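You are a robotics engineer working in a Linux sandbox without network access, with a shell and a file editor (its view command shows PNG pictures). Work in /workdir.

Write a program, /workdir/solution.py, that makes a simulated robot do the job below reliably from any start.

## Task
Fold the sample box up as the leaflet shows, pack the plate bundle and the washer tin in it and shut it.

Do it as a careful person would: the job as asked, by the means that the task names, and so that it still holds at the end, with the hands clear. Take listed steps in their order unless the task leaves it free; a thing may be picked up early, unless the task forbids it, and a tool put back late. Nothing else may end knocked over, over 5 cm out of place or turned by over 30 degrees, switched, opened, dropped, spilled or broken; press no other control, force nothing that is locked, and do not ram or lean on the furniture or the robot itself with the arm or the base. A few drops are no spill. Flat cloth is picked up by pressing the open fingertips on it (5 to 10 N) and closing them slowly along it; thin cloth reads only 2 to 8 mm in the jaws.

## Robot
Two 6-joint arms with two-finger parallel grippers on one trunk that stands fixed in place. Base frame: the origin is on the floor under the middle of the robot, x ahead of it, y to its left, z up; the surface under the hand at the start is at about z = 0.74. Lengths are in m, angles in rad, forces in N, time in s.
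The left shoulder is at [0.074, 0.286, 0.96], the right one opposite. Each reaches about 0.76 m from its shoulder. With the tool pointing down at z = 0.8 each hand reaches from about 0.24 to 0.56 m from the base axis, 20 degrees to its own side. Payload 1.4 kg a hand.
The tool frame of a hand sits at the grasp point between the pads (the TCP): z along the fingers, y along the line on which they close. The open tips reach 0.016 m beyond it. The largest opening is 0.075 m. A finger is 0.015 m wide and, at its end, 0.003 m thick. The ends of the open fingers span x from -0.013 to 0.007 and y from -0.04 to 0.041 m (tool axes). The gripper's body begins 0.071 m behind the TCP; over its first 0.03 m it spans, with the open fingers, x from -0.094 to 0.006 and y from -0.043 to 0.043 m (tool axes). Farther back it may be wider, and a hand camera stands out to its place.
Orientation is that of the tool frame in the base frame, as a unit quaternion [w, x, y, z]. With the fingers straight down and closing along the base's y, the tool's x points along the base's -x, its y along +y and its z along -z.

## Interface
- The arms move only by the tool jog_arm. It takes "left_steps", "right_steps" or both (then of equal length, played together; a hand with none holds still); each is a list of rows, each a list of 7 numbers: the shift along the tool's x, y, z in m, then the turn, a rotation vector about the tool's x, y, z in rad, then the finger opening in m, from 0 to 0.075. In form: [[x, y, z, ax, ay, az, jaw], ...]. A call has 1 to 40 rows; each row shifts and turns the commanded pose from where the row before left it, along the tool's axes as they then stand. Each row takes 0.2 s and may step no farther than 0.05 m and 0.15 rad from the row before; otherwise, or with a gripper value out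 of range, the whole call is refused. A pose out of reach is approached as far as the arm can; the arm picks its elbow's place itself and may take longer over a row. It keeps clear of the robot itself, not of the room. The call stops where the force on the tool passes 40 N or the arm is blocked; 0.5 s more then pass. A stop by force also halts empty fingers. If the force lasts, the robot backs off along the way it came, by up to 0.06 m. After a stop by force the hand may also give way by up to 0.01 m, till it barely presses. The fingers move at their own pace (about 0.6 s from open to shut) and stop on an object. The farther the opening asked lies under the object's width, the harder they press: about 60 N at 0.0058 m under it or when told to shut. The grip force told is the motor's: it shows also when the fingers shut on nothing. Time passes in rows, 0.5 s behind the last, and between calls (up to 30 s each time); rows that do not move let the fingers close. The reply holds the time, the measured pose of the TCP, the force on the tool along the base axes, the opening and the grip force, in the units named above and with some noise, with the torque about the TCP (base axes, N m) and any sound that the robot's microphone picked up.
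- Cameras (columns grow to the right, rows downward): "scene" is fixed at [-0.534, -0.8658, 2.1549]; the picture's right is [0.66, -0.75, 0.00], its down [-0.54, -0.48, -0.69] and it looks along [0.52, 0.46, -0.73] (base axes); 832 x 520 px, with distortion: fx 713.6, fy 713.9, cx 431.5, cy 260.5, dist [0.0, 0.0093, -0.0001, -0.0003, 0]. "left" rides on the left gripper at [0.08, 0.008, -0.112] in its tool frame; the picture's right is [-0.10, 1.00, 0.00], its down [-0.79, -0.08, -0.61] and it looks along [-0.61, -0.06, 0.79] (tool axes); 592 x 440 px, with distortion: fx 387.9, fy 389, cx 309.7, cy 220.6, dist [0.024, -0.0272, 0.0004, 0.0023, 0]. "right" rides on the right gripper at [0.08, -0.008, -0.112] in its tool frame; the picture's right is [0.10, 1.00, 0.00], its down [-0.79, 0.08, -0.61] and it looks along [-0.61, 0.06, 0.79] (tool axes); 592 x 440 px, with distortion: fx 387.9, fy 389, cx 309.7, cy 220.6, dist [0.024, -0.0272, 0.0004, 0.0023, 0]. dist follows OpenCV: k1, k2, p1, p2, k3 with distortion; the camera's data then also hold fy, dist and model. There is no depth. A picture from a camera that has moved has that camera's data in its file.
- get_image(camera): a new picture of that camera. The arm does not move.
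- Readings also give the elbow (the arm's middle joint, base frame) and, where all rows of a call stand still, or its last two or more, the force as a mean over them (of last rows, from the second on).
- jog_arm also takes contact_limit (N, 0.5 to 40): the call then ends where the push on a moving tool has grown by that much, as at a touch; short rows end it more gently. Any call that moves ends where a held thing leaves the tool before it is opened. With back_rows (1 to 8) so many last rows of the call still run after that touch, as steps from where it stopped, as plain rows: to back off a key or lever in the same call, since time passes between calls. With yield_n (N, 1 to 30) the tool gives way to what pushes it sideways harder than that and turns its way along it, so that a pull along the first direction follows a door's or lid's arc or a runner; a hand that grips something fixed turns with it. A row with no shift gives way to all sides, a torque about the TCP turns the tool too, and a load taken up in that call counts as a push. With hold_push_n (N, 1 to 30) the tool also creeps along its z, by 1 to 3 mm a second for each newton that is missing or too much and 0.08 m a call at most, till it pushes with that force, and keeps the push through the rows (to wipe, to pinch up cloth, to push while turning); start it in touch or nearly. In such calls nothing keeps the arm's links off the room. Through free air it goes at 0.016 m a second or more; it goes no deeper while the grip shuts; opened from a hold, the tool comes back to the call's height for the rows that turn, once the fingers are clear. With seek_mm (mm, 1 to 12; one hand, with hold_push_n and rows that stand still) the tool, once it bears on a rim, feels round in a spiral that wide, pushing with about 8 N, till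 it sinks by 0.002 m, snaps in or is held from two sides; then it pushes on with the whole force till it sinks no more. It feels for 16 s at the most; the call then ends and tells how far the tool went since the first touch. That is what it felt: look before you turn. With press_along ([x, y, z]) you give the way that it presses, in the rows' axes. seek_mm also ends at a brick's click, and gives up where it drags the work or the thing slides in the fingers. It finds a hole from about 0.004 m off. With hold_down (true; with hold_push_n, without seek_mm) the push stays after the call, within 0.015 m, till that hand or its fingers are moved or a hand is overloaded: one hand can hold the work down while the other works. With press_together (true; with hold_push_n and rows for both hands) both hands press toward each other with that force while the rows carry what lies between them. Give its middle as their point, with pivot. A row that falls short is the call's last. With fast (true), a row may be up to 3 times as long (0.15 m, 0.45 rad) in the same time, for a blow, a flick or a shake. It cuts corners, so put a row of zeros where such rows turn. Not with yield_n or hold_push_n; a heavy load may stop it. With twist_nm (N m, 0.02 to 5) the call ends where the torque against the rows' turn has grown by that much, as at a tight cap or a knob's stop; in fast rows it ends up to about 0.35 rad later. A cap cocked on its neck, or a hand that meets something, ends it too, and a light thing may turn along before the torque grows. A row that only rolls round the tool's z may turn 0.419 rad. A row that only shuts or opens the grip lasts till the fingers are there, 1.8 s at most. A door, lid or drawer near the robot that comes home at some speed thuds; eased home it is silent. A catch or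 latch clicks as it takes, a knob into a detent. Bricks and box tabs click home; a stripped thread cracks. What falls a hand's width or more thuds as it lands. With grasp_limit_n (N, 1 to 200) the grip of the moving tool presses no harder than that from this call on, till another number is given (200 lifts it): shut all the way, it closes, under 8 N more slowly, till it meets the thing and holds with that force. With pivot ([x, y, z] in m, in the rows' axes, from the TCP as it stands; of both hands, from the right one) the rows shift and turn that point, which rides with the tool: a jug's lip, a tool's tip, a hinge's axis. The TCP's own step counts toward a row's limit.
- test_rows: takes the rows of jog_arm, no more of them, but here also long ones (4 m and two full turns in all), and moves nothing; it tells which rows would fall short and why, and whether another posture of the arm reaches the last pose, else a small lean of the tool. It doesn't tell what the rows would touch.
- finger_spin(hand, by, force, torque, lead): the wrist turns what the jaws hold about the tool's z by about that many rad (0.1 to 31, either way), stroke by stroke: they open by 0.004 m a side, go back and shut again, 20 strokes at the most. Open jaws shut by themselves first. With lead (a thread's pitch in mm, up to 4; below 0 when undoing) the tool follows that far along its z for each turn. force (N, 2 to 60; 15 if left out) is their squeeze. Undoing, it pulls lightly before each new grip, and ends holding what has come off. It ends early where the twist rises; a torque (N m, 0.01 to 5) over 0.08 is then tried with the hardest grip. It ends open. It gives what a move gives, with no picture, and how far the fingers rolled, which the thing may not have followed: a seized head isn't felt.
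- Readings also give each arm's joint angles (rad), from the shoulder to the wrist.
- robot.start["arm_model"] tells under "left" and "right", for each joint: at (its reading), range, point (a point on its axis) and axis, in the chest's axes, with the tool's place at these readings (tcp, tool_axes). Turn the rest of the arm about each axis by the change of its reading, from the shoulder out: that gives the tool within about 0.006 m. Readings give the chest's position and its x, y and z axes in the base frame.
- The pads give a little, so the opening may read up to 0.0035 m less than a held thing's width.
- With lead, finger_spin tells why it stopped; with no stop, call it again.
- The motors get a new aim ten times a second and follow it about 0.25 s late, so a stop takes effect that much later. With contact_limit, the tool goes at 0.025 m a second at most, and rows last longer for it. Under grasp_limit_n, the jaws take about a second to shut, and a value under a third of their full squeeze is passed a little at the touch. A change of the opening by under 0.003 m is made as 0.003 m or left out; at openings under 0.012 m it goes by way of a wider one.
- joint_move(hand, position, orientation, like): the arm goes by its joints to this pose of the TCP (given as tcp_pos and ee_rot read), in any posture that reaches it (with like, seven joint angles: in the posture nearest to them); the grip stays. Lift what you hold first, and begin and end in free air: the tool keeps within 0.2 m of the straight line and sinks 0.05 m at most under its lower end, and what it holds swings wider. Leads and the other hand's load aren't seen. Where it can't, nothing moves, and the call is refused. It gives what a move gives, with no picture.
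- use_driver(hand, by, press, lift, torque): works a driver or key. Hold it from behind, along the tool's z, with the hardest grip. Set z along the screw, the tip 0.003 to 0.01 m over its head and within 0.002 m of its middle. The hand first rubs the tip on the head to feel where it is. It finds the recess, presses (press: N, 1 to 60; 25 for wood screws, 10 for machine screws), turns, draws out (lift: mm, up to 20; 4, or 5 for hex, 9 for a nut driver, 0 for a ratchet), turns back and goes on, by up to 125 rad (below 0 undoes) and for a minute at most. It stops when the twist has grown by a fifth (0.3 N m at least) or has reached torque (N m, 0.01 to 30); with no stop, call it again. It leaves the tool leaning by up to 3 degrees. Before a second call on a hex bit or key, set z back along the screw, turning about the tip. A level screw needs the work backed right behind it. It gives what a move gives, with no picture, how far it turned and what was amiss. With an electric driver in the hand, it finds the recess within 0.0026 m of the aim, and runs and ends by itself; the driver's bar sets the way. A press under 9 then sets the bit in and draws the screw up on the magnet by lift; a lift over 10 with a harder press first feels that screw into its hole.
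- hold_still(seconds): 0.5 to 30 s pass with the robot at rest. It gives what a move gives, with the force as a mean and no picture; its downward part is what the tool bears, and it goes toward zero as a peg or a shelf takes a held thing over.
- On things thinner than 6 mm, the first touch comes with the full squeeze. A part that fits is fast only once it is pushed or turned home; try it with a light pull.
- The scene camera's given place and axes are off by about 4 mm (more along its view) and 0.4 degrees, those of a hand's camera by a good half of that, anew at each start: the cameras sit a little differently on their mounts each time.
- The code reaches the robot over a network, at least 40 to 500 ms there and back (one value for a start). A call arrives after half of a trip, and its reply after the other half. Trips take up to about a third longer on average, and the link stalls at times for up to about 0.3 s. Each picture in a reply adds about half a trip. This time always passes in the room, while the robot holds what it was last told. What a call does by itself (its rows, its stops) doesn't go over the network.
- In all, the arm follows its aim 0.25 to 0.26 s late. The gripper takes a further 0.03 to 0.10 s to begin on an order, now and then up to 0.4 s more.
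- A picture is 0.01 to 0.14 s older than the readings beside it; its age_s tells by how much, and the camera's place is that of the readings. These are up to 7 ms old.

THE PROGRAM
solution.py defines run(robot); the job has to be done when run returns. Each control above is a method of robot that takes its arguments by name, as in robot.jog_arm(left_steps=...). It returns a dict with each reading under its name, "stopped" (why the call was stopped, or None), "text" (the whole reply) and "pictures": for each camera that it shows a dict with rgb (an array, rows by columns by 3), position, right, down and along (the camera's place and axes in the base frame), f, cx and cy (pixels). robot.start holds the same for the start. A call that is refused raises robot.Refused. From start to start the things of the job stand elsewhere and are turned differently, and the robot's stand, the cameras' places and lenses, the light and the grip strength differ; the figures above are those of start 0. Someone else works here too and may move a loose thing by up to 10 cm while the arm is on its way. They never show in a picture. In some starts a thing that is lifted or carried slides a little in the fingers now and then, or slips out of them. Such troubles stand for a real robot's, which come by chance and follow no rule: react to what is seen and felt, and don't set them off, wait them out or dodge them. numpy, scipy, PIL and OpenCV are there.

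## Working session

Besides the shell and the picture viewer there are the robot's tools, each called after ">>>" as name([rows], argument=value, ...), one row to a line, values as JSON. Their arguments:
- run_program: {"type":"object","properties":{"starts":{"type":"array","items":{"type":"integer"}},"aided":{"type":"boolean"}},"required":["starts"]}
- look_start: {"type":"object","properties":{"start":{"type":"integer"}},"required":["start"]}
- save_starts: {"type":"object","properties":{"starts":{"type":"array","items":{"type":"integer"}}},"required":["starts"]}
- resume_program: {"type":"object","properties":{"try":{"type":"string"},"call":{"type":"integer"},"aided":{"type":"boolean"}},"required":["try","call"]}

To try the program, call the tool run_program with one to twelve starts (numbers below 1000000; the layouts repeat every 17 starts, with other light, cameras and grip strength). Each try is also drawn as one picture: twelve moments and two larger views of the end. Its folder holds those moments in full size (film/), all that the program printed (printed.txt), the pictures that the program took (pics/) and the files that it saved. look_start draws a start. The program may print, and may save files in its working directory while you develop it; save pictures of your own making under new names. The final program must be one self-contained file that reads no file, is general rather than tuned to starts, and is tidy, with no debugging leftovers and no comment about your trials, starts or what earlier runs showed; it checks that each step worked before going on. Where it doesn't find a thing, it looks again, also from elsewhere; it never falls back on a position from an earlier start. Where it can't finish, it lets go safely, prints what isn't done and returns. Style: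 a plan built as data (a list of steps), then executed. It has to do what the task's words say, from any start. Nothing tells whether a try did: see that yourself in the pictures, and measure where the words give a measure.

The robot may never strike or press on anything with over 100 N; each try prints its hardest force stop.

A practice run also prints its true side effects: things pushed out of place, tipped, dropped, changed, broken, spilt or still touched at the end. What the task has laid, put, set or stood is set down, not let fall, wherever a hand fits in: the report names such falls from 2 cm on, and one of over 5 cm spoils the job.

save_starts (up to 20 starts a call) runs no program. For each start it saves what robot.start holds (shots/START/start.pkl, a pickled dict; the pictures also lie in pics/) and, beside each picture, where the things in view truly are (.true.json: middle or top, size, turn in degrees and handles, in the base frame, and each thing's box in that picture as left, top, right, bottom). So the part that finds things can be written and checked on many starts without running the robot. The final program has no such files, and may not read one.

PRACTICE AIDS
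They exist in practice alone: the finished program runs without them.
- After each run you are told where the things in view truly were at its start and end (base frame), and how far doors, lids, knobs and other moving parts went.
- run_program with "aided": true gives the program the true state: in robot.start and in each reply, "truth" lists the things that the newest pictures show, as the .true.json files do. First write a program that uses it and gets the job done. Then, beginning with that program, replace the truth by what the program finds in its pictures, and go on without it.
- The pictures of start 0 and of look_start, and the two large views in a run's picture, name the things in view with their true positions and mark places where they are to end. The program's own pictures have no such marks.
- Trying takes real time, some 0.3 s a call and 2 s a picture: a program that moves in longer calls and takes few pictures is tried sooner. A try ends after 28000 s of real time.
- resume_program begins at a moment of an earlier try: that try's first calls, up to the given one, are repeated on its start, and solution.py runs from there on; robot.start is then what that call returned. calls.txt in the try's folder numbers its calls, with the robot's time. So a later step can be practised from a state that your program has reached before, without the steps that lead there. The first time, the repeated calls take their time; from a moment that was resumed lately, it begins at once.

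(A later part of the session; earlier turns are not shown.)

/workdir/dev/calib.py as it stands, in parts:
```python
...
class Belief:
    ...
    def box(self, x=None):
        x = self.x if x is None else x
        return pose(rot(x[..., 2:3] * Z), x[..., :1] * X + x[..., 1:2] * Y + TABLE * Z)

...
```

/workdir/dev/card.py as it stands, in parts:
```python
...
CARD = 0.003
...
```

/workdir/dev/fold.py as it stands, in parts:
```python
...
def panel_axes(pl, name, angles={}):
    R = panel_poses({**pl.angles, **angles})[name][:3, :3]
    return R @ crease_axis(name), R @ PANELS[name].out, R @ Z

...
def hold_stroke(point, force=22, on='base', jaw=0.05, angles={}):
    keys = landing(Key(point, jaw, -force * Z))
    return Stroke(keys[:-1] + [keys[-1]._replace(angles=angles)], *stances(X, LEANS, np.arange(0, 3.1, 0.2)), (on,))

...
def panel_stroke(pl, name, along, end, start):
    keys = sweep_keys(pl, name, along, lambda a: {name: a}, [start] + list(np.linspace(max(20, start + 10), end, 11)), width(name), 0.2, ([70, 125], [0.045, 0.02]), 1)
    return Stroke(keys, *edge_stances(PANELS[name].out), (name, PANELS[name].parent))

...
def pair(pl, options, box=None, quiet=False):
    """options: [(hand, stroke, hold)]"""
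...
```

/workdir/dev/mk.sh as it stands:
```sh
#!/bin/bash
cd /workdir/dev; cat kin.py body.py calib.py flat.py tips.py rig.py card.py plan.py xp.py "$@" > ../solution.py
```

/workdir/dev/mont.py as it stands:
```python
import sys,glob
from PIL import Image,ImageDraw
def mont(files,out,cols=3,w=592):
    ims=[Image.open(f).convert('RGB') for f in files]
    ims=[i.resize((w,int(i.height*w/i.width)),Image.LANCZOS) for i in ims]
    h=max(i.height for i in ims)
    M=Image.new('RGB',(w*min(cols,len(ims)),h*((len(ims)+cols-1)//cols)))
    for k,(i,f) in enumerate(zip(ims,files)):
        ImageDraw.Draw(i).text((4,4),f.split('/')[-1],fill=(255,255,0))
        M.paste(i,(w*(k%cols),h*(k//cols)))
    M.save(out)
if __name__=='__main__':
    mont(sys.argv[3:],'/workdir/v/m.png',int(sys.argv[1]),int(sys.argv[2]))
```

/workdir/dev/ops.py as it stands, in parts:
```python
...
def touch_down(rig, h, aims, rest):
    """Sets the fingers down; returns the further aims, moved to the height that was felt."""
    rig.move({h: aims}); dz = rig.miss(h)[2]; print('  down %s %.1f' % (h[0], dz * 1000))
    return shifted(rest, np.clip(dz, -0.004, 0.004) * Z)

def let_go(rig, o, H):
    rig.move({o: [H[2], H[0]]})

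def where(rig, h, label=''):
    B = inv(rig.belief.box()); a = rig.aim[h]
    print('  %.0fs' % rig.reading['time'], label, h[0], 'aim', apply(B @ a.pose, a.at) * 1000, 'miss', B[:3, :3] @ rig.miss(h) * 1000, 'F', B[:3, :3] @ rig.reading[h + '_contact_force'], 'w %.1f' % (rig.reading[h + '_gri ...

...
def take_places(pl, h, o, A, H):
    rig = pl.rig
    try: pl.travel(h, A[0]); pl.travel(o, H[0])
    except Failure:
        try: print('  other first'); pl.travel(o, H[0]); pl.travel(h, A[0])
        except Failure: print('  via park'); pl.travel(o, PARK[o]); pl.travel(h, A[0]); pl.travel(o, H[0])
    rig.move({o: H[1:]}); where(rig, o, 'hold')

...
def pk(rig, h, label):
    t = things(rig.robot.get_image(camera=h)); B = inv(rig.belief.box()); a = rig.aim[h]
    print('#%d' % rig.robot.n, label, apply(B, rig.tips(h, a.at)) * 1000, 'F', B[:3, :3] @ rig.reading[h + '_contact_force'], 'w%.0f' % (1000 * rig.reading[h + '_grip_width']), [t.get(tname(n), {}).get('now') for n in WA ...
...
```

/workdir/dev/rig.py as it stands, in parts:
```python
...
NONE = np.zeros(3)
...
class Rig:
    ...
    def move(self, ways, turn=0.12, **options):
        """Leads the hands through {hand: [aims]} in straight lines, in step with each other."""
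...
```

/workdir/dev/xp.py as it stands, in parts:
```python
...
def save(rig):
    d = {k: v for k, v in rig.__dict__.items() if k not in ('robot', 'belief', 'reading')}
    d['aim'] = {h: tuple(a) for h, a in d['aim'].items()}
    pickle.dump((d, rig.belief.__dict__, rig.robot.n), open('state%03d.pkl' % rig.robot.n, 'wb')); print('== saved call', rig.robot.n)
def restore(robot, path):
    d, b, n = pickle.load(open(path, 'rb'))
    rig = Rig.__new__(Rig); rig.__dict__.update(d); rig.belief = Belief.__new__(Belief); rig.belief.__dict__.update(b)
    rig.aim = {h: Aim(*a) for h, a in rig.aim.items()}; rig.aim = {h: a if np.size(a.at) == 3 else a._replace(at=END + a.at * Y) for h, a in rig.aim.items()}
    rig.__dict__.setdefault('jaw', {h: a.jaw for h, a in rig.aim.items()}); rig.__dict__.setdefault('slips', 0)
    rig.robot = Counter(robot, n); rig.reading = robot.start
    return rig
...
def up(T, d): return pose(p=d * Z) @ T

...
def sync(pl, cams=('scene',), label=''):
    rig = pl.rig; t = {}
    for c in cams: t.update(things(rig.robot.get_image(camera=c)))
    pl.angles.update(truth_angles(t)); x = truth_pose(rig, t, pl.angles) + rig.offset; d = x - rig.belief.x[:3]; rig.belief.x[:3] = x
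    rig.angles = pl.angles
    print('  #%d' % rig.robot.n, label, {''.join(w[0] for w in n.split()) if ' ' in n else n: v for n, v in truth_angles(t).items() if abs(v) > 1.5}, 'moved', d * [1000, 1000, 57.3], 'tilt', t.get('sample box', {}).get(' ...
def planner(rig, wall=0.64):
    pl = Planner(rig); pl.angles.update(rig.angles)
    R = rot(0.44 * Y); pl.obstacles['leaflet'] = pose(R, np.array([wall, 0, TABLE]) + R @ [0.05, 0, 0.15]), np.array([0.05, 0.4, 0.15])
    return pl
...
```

View /workdir/v/m.png

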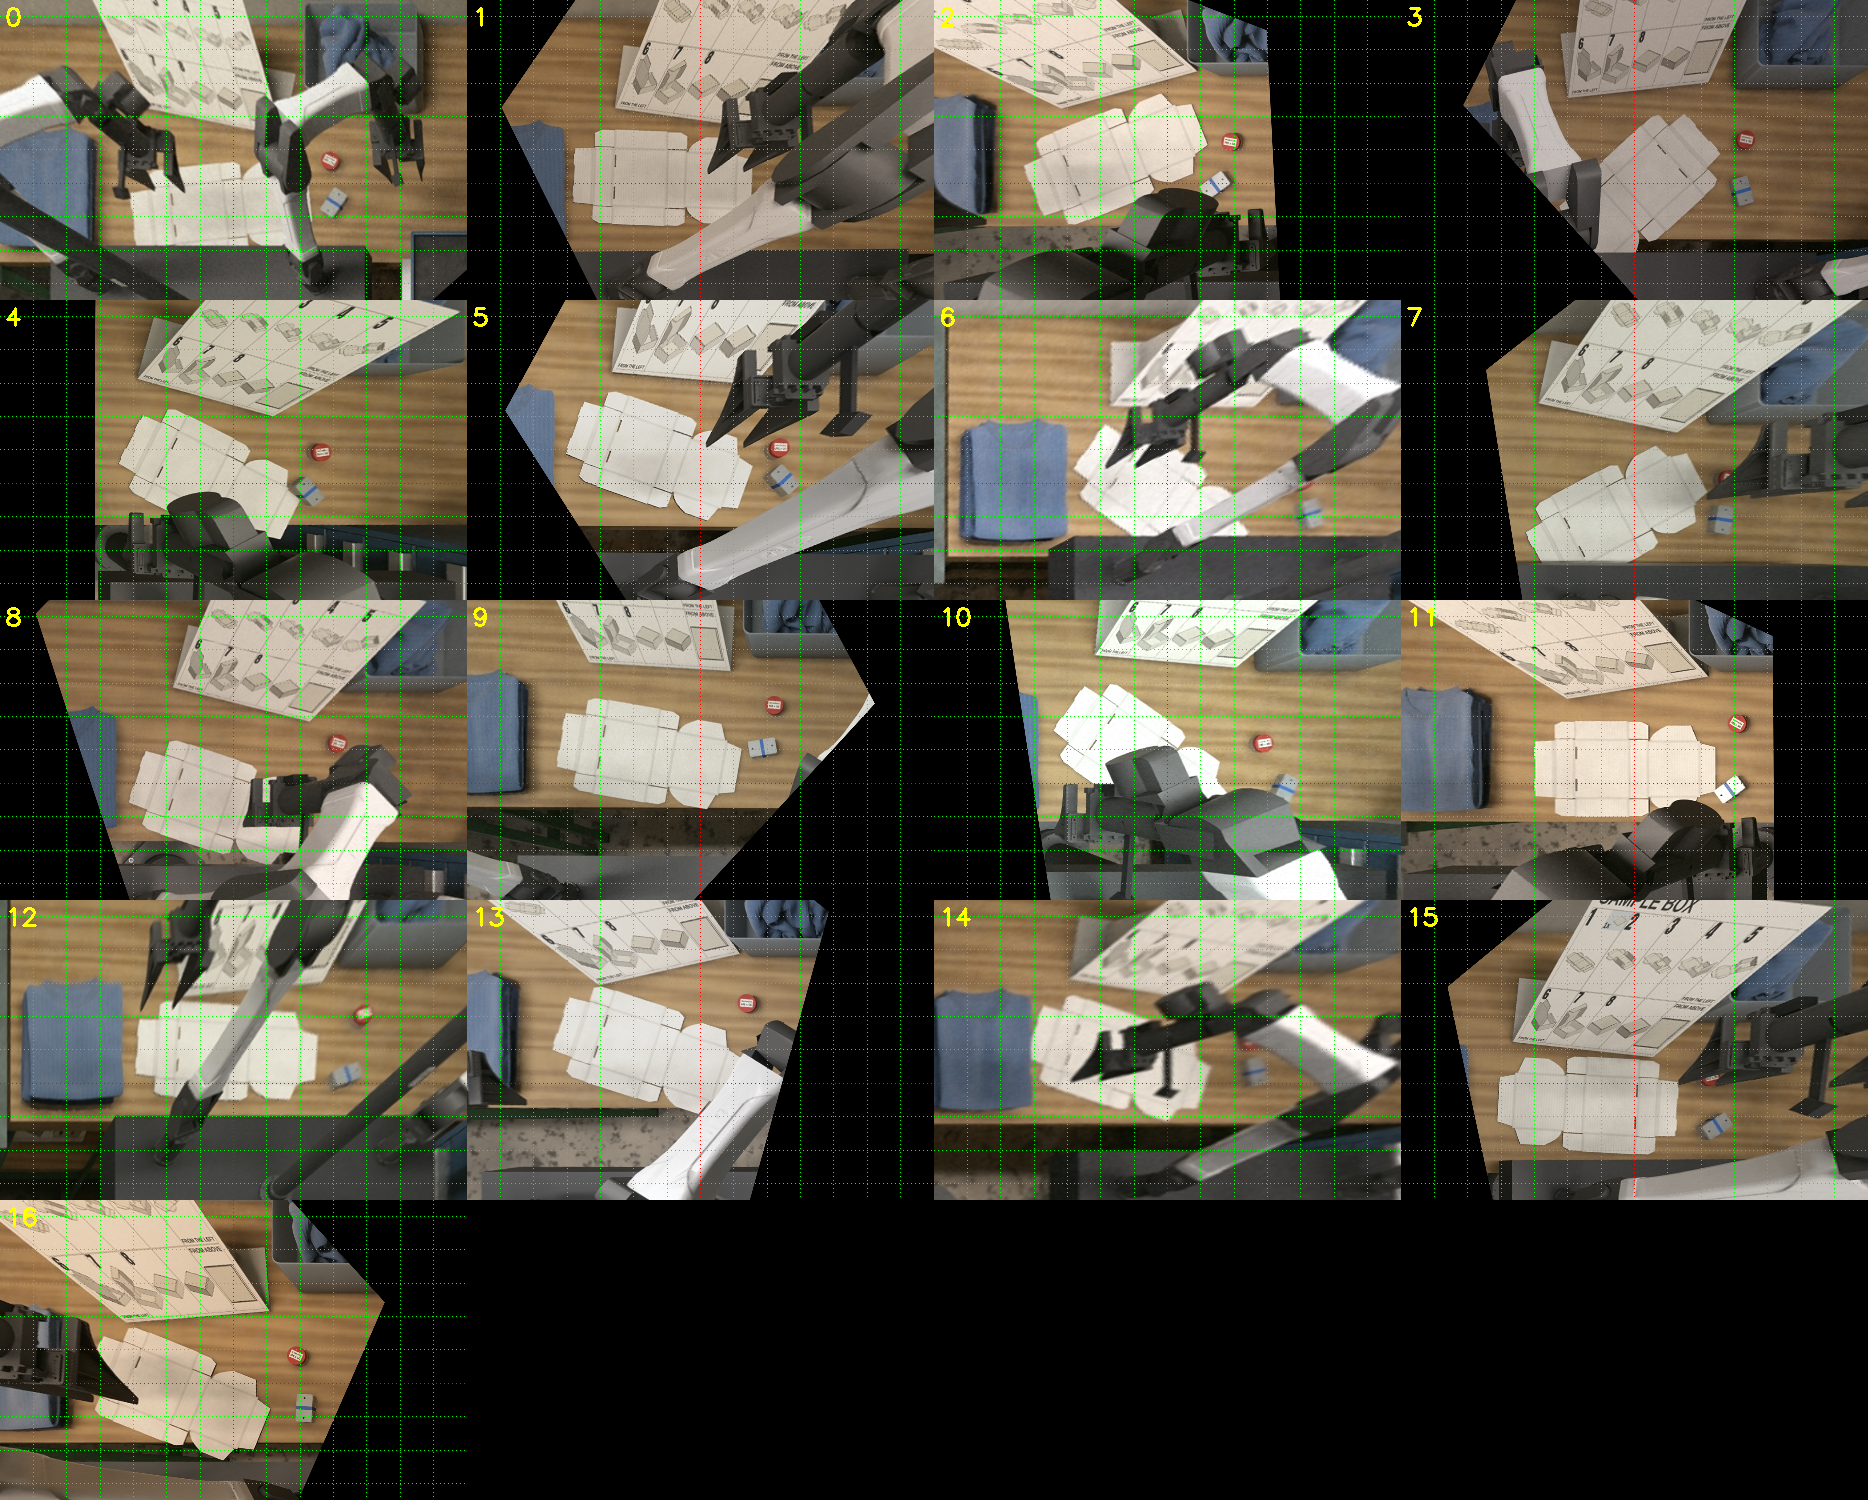

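```bash
cd /workdir; grep -h "want 1[45]" runs/0{3,4,5}*/printed.txt | grep -v "flap\|lw" | cut -c1-150 | head; for r in 053 054 055; do echo "== $r"; cat runs/${r}_start11/printed.txt | cut -c1-170 | head -22; done; ls dev/old | tr '\n' ' '
```

```text
  #49 want 142 {} moved [0. 0. 0.] tilt 0
  #73 want 142 {'rs': 135.5, 'rfe': -2.2, 'rbe': -2.2} moved [ 0.1 -0.1  0.1] tilt 0
  #51 want 142 {'ls': 134.9} moved [-0.  0.  0.] tilt 0
  #76 want 142 {'rs': 136.8, 'rfe': -4.3, 'rbe': -4.3, 'ls': 78.6} moved [0.1 0.  0. ] tilt 0
== 053
--- roll
pair left cost 0.95 [ 0.4  0.  -0.9] [0.9 0.1 0.4] hold [-86.5  45.   34.8] [ 0.  -0.5 -0.9] [ 0.   0.9 -0.5] time 0.2
  432s hold r aim [-86.5  45.   35.8] miss [ 0.3 -1.5 -0.7] F [2.5 1.  9.6] w 2.0 lag 61mm 9deg
  down l 0.9
#158 up [ 41.8 -81.5 113.1] F [ 0.7 -0.6 -0.2] w55 [85.6, 7.6, 6.8, 89.9, 75.9] grip 0
#160 over [ 41.4 -37.9  80.5] F [ 0.9 -0.3  3.8] w55 [90.5, 52.6, 15.1, 89.9, 79.2] grip 0
== saved call 160
  #164  {'fw': 90.5, 'wt': 53.1, 'iw': 15.0, 'rs': 79.3, 'rfe': 102.8, 'rbe': 85.1, 'ls': 89.5, 'lfe': 90.6, 'lbe': 85.9} moved [-0.2 -0.3  0.5] tilt 0
cost 0.09242938426937902
#167 held [ 40.3 -38.3  79.5] F [ 0.9 -0.9  3.2] w55 [90.5, 54.5, 14.5, 87.6, 90.1] grip 0
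== saved call 167
#169  [ 39.7 -36.3  60.7] F [0.9 0.8 2.3] w55 [89.9, 77.4, 14.5, 88.7, 90.0] grip 1
#171  [ 39.5 -42.2  46.6] F [-0.8  0.8  2.6] w47 [87.7, 96.8, 16.6, 90.0, 90.0] grip 0
#173  [ 39.5 -45.6  42.7] F [-0.8  2.6  4.5] w42 [88.0, 97.0, 24.0, 90.1, 90.0] grip 1
  !! #174 stopped in row 2 (left hand): the held thing left the tool; the comman
#179  [ 41.3 -54.7  40.9] F [-0.   0.9  5.2] w31 [88.3, 96.8, 36.1, 90.1, 90.0] grip 3
#181  [ 42.  -61.1  39.8] F [-0.3  1.1  1.7] w25 [88.9, 97.0, 46.4, 90.1, 90.0] grip 4
== saved call 181
#183 light [ 42.5 -64.8  39.3] F [ 0.6 -0.6  2.4] w17 [88.9, 96.4, 63.9, 90.0, 89.9] grip 11
#185 press [-79.7 -84.1  77. ] F [-2.  -0.1 10.8] w16 [88.9, 96.4, 63.9, 90.0, 89.9] grip 10
#187 press [-79.3 -85.   74.4] F [-6.4 -1.  17.1] w17 [88.9, 96.4, 63.9, 90.0, 89.9] grip 12
#189 press [-77.4 -87.   70.4] F [-8.2  0.2 22.8] w17 [88.9, 96.4, 63.9, 90.0, 89.9] grip 15
== 054
#169 x [ 40.1 -36.6  54. ] F [-0.8  0.7  2.2] w55 [90.2, 85.8, 14.3, 89.0, 90.0] grip 0
#171 x [ 39.8 -43.   39.3] F [0.7 1.2 3.5] w50 [89.2, 97.4, 25.9, 90.0, 90.0] grip 1
#173 x [ 40.4 -47.5  20.9] F [ 1.5 -0.4  5. ] w44 [89.3, 96.3, 48.6, 90.0, 90.0] grip 0
== saved call 173
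#175 x [ 40.4 -55.3  21.6] F [0.7 2.3 2.2] w30 [89.2, 96.2, 55.6, 90.0, 90.0] grip 2
== saved call 175
#177 x [ 39.8 -55.3  22.5] F [-0.5  2.4 -0.1] w30 [89.0, 96.3, 55.5, 90.0, 90.0] grip 1
#179 grip [ 40.3 -58.8  22.3] F [ 0.2  0.5 -0.4] w23 [88.9, 96.0, 64.4, 90.0, 90.0] grip 9
#181 grip [ 40.6 -59.4  22.7] F [-0.3 -0.3  0.3] w21 [88.9, 89.4, 73.8, 89.1, 89.9] grip 20
#183 grip [ 41.5 -64.7  24. ] F [2.6 0.9 1. ] w9 [89.9, 71.8, 108.4, 88.4, 90.0] grip 43
== saved call 183
#185 open [ 39.  -63.5  23.7] F [0.  0.4 0.2] w30 [89.6, 77.5, 101.5, 88.6, 89.9] grip 0
== saved call 185
== 055
['stopped', 'text', 'time', 'left_tcp_pos', 'left_ee_rot', 'left_contact_force', 'left_torque', 'left_grip_width', 'left_finger_force', 'left_joint angles', 'left_elbow',
  #189  {'fw': 89.6, 'wt': 78.6, 'iw': 100.6, 'rs': 89.9, 'rfe': 89.6, 'rbe': 85.1, 'ls': 88.6, 'lfe': 89.6, 'lbe': 85.8} moved [0.9 0.  0.3] tilt 0
0.004999999999999987 [[ 1.   0.   0.1]
 [ 0.  -1.   0. ]
 [ 0.1  0.  -1. ]]
#191 on [ 36.  -77.6  59.6] F [1.  0.1 1.9] w0 [89.6, 80.4, 98.8, 88.7, 89.9] grip 41
 [0.17, -0.1691, 1.1768]|left joints allow a turn about the tool's z of: [1.396, -1.047]|chest position: [-0.0002, -0.0001, 0.96]|chest axes: [[1.0, 0.0, 0.0002], [0.0, 1
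#193 press 7 [ 36.1 -77.7  59.2] F [ 0.1 -1.6  7.4] w0 [89.6, 80.4, 98.8, 88.7, 89.9] grip 40
 -0.1691, 1.1768]|left joints allow a turn about the tool's z of: [2.443, -1.222]|chest position: [-0.0002, -0.0002, 0.96]|chest axes: [[1.0, 0.0, 0.0003], [0.0, 1.0, 0.0
#195 press 12 [ 36.5 -78.1  59.2] F [-0.3  0.  12.4] w0 [89.6, 80.5, 98.6, 88.7, 89.8] grip 39
 -0.1691, 1.1768]|left joints allow a turn about the tool's z of: [2.443, -1.745]|chest position: [-0.0003, -0.0002, 0.96]|chest axes: [[1.0, 0.0, 0.0003], [0.0, 1.0, 0.0
#197 press 18 [ 36.7 -78.4  58.6] F [-0.5  0.5 15.9] w0 [89.6, 85.6, 93.6, 89.0, 89.8] grip 40
 -0.1691, 1.1768]|left joints allow a turn about the tool's z of: [2.443, -1.745]|chest position: [-0.0004, -0.0002, 0.96]|chest axes: [[1.0, 0.0, 0.0004], [0.0, 1.0, 0.0
#199 press 25 [ 37.6 -78.1  58. ] F [ 0.8  0.2 23.4] w0 [89.6, 90.3, 88.9, 89.2, 89.8] grip 40
#201 off [ 35.3 -77.5  89.8] F [ 0.2 -0.5 -0.6] w0 [89.5, 90.5, 88.7, 89.2, 89.8] grip 41
  #207  {'fw': 89.5, 'wt': 90.5, 'iw': 88.7, 'rs': 89.8, 'rfe': 89.6, 'rbe': 85.1, 'ls': 89.2, 'lfe': 89.6, 'lbe': 85.8} moved [ 0.5 -0.3 -0.3] tilt 0
== saved call 207
a7.pkl a7.py a7b.py base.py blank.py body.py e1.py e10.py e11.py e12.py e13.py e14.py e15.py e16.py e17.py e18.py e19.py e2.py e20.py e21.py e22.py e23.py e24.py e25.py e26.py e3.py e4.py e5.py e6.py e7.py e8.py e9.py fold1.py kin.py plan1.py s1.py t1.py t2.py 
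```

```bash
cd /workdir/dev; cat e29.py; cat > e36.py <<'E'
WATCH = ['left side', 'left front ear', 'left back ear', 'front wall', 'back wall']
def run(robot):
    rig = restore(robot, '/workdir/runs/036_start11/state043.pkl'); pl = planner(rig, 0.66); name = 'left side'
    st = panel_stroke(pl, name, -0.03, 140, pl.angles[name])
    h, o, st, A, H = pair(pl, [('left', st, hold_stroke(np.array([x, y, CARD]), on=on, angles={name: 140})) for x, y, on in [(0.02,0.11,'back wall'),(0.02,0.06,'base')]]); take_places(pl, h, o, A, H)
    A = touch_down(rig, h, A[1:4], A); rig.move({h: A[4:]}); pk(rig, h, 'swept'); save(rig)
    B = rig.belief.box()[:3, :3]; n = B @ panel_axes(pl, name, {name: 155})[2]
    for F in (8, 14, 20, 28):
        rig.move({h: [A[-1]._replace(force=F * n)]}); rig.robot.hold_still(seconds=3); pk(rig, h, F); where(rig, h)
    rig.robot.hold_still(seconds=4)
    back = [a._replace(force=NONE) for a in A[-1:-4:-1]]
    rig.move({h: back + [back[-1]._replace(pose=up(back[-1].pose, 0.06))]}); let_go(rig, o, H); sync(pl, (h, 'scene'), 'free'); save(rig)
E
./mk.sh fold.py ops.py e36.py
```

```text
def run(robot):
    rig = restore(robot, '/workdir/runs/036_start11/state043.pkl'); pl = planner(rig, 0.66)
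    fold_panel(pl, 'left', 'left side', -0.03, 170, [(0.02, 0.06, 'base'), (0.02, 0.11, 'back wall')]); save(rig)
    hoist(pl, 'right side', [('left side', a, (b, 0.021)) for a, b in ((-0.03, -0.03), (-0.03, 0), (0.03, 0.03))]); save(rig)
    assert min(pl.angles['left side'], pl.angles['right side']) > 5
    fold_panel(pl, 'left', 'right side', 0.03, 170, [(-0.02, 0.06, 'base'), (0, 0.11, 'back wall')]); save(rig)
    assert min(pl.angles['left side'], pl.angles['right side']) > 60
    for n in ('left front ear', 'right front ear'): fold_ear(pl, 'left', n, (0, 0.11, 0.003), 'back wall'); save(rig)
    for n in ('left back ear', 'right back ear'): fold_ear(pl, 'right', n, (0, -0.11, 0.003), 'front wall'); save(rig)
    assert min(pl.angles[n] for n in CREASES if 'ear' in n) > 60; hoist(pl, 'front wall', [('right side', -0.045, (0, 0.032)), ('left side', 0.045, (0, 0.032))]); save(rig)
    assert pl.angles['front wall'] > 4
    pl.travel('right', PARK['right']); nudge(pl, 'left', 'left side', -0.03); save(rig)
    roll_front(pl)
```

>>> resume_program(try="036_start11", call=43, aided=true)

```text
start 11: the program ran to its end; ended at 186 s after 23 calls; force stops 0; side effects: none; picture: runs/067_start11/film.png
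truly, at the start (base frame, m): sample box middle [0.434, 0.087, 0.741], turned -180.0 degrees; plate bundle middle [0.375, -0.301, 0.748], turned -54.0 degrees; sample box inside top [0.434, 0.085, 0.743], turned -180.0 degrees; washer tin middle [0.567, -0.323, 0.748], turned -119.0 degrees; folded work shirt middle [0.49, 0.546, 0.769], turned -89.0 degrees; sample box inner wall middle [0.434, 0.257, 0.741], turned to -0.0 degrees (shut 90.0, open 0.0); sample box right front ear middle [0.32, 0.194, 0.741], turned to -0.0 degrees (shut 90.0, open 0.0); folded work shirt middle [0.507, 0.551, 0.749], turned -91.0 degrees; sample box wall top middle [0.434, 0.227, 0.741], turned to -0.0 degrees (shut 90.0, open 0.0); sample box front wall middle [0.434, 0.196, 0.741], turned to -0.0 degrees (shut 90.0, open 0.0); top tool cabinet drawer middle [-0.1, -0.717, 0.872], slid to 0.0 (shut 0.0, open 0.375); sample box lid flap middle [0.435, -0.226, 0.741], turned to 0.0 degrees (shut 90.0, open 0.0); sample box right side middle [0.32, 0.087, 0.741], turned to -0.0 degrees (shut 90.0, open 0.0); sample box left front ear middle [0.548, 0.195, 0.741], turned to -0.0 degrees (shut 90.0, open 0.0); second tool cabinet drawer middle [-0.1, -0.717, 0.779], slid to 0.0 (shut 0.0, open 0.375); sample box right lid wing middle [0.331, -0.13, 0.741], turned to 0.0 degrees (shut 90.0, open 0.0)
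truly, at the end (base frame, m): sample box middle [0.399, 0.089, 0.741], turned -180.0 degrees; plate bundle middle [0.375, -0.301, 0.748], turned -54.0 degrees; sample box inside top [0.399, 0.087, 0.743], turned -180.0 degrees; washer tin middle [0.567, -0.323, 0.748], turned -119.0 degrees; sample box back wall middle [0.399, -0.021, 0.741], turned to -0.0 degrees (shut 90.0, open 0.0); sample box left side middle [0.487, 0.089, 0.769], turned to 86.0 degrees (shut 90.0, open 0.0); sample box left front ear middle [0.49, 0.196, 0.769], turned to -6.1 degrees (shut 90.0, open 0.0); sample box left back ear middle [0.49, -0.019, 0.769], turned to -6.3 degrees (shut 90.0, open 0.0); sample box right back ear middle [0.285, -0.019, 0.743], turned to 1.3 degrees (shut 90.0, open 0.0); sample box lid middle [0.399, -0.125, 0.741], turned to 0.0 degrees (shut 90.0, open 0.0); sample box front wall middle [0.398, 0.198, 0.742], turned to 0.1 degrees (shut 90.0, open 0.0); sample box right lid wing middle [0.296, -0.128, 0.742], turned to 0.2 degrees (shut 90.0, open 0.0); sample box wall top middle [0.398, 0.229, 0.742], turned to -0.0 degrees (shut 90.0, open 0.0); sample box right side middle [0.284, 0.088, 0.742], turned to 1.1 degrees (shut 90.0, open 0.0); sample box left lid wing middle [0.502, -0.128, 0.742], turned to 1.3 degrees (shut 90.0, open 0.0); sample box inner wall middle [0.398, 0.259, 0.742], turned to -0.0 degrees (shut 90.0, open 0.0)
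truly, parts that move: sample box inner wall turns from 90 (shut) to 0 (open) degrees: -0 at the start, -0 to -0 on the way, -0 at the end; sample box right front ear turns from 90 (shut) to 0 (open) degrees: -0 at the start, -0 to -0 on the way, 0 at the end; sample box wall top turns from 90 (shut) to 0 (open) degrees: -0 at the start, -0 to -0 on the way, -0 at the end; sample box front wall turns from 90 (shut) to 0 (open) degrees: -0 at the start, -0 to 2.8 on the way, 0.1 at the end; top tool cabinet drawer slides from 0 (shut) to 375 (open) mm: 0 at the start, 0 to 0 on the way, 0 at the end; sample box lid flap turns from 90 (shut) to 0 (open) degrees: 0 at the start, 0 to 0.2 on the way, 0.2 at the end; sample box right side turns from 90 (shut) to 0 (open) degrees: -0 at the start, -0 to 6.9 on the way, 1.1 at the end; sample box left front ear turns from 90 (shut) to 0 (open) degrees: -0 at the start, -17.7 to 0.3 on the way, -6.1 at the end
pair left cost 0.13 [-0.   0.3 -1. ] [-0.1  1.   0.3] hold [ 20. 110.   3.] [-0.  0. -1.] [ 0.6 -0.8 -0. ] time 0.7
  138s hold r aim [ 20. 110.   3.] miss [-0.1 -0.5  0.5] F [ 1.5  1.8 24.1] w 49.8 lag 82mm 12deg
  down l -0.7
#49 swept [-54.6 -29.   33.8] F [-4.  -0.6  4.6] w19 [135.9, -1.6, -1.9, 0.1, 0.0] grip 1
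== saved call 49
#52 8 [-53.9 -29.6  32.1] F [-1.9  0.8  6.1] w19 [138.7, -5.8, -5.9, 0.1, 0.0] grip 2
  149s  l aim [-55.1 -30.   31.5] miss [1.2 0.4 0.6] F [-1.9  0.8  6.1] w 19.0 lag 57mm 11deg
#55 14 [-53.3 -28.5  30.9] F [-4.7  0.6  7.6] w19 [141.5, -11.0, -11.2, 0.1, 0.0] grip 2
  154s  l aim [-55.1 -30.   31.5] miss [ 1.8  1.5 -0.5] F [-4.7  0.6  7.6] w 19.2 lag 75mm 15deg
#58 20 [-52.6 -28.9  30.1] F [-5.9  2.   6.6] w19 [142.7, -13.6, -13.8, 0.1, 0.0] grip 2
  160s  l aim [-55.1 -30.   31.5] miss [ 2.5  1.1 -1.4] F [-5.9  2.   6.6] w 19.2 lag 75mm 15deg
#61 28 [-51.9 -29.   29.4] F [-5.5  2.6  8.6] w19 [143.8, -16.5, -16.7, 0.1, 0.0] grip 2
  166s  l aim [-55.1 -30.   31.5] miss [ 3.2  1.  -2.1] F [-5.5  2.6  8.6] w 19.2 lag 74mm 15deg
  #66 free {'ls': 86.0, 'lfe': -6.1, 'lbe': -6.3} moved [-1.7  0.7  0.7] tilt 0
== saved call 66
```

```bash
cd /workdir; ls runs/040_start11/pics/*.png | grep -v scene | tail -12 | tr '\n' ' '; echo; ls runs/064_start11/pics/*.png | grep -v scene | tr '\n' ' '; python3 dev/mont.py 3 592 $(ls runs/040_start11/pics/*.png | grep -v scene | tail -3) $(ls runs/064_start11/pics/*.png | grep -v scene | tail -4) $(ls runs/053_start11/pics/*.png | grep -v scene | sed -n '3p') $(ls runs/066_start11/pics/*.png | grep -v scene | tail -1)
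```

```text
runs/040_start11/pics/206_left.png runs/040_start11/pics/208_left.png runs/040_start11/pics/210_left.png runs/040_start11/pics/212_left.png runs/040_start11/pics/214_left.png runs/040_start11/pics/216_left.png runs/040_start11/pics/219_left.png runs/040_start11/pics/221_left.png runs/040_start11/pics/223_left.png runs/040_start11/pics/225_left.png runs/040_start11/pics/227_left.png runs/040_start11/pics/229_left.png 
runs/064_start11/pics/348_left.png runs/064_start11/pics/349_right.png runs/064_start11/pics/356_right.png runs/064_start11/pics/358_right.png runs/064_start11/pics/360_right.png runs/064_start11/pics/365_right.png runs/064_start11/pics/375_right.png runs/064_start11/pics/380_right.png runs/064_start11/pics/388_right.png runs/064_start11/pics/393_right.png runs/064_start11/pics/394_right.png runs/064_start11/pics/402_right.png runs/064_start11/pics/403_left.png 
```

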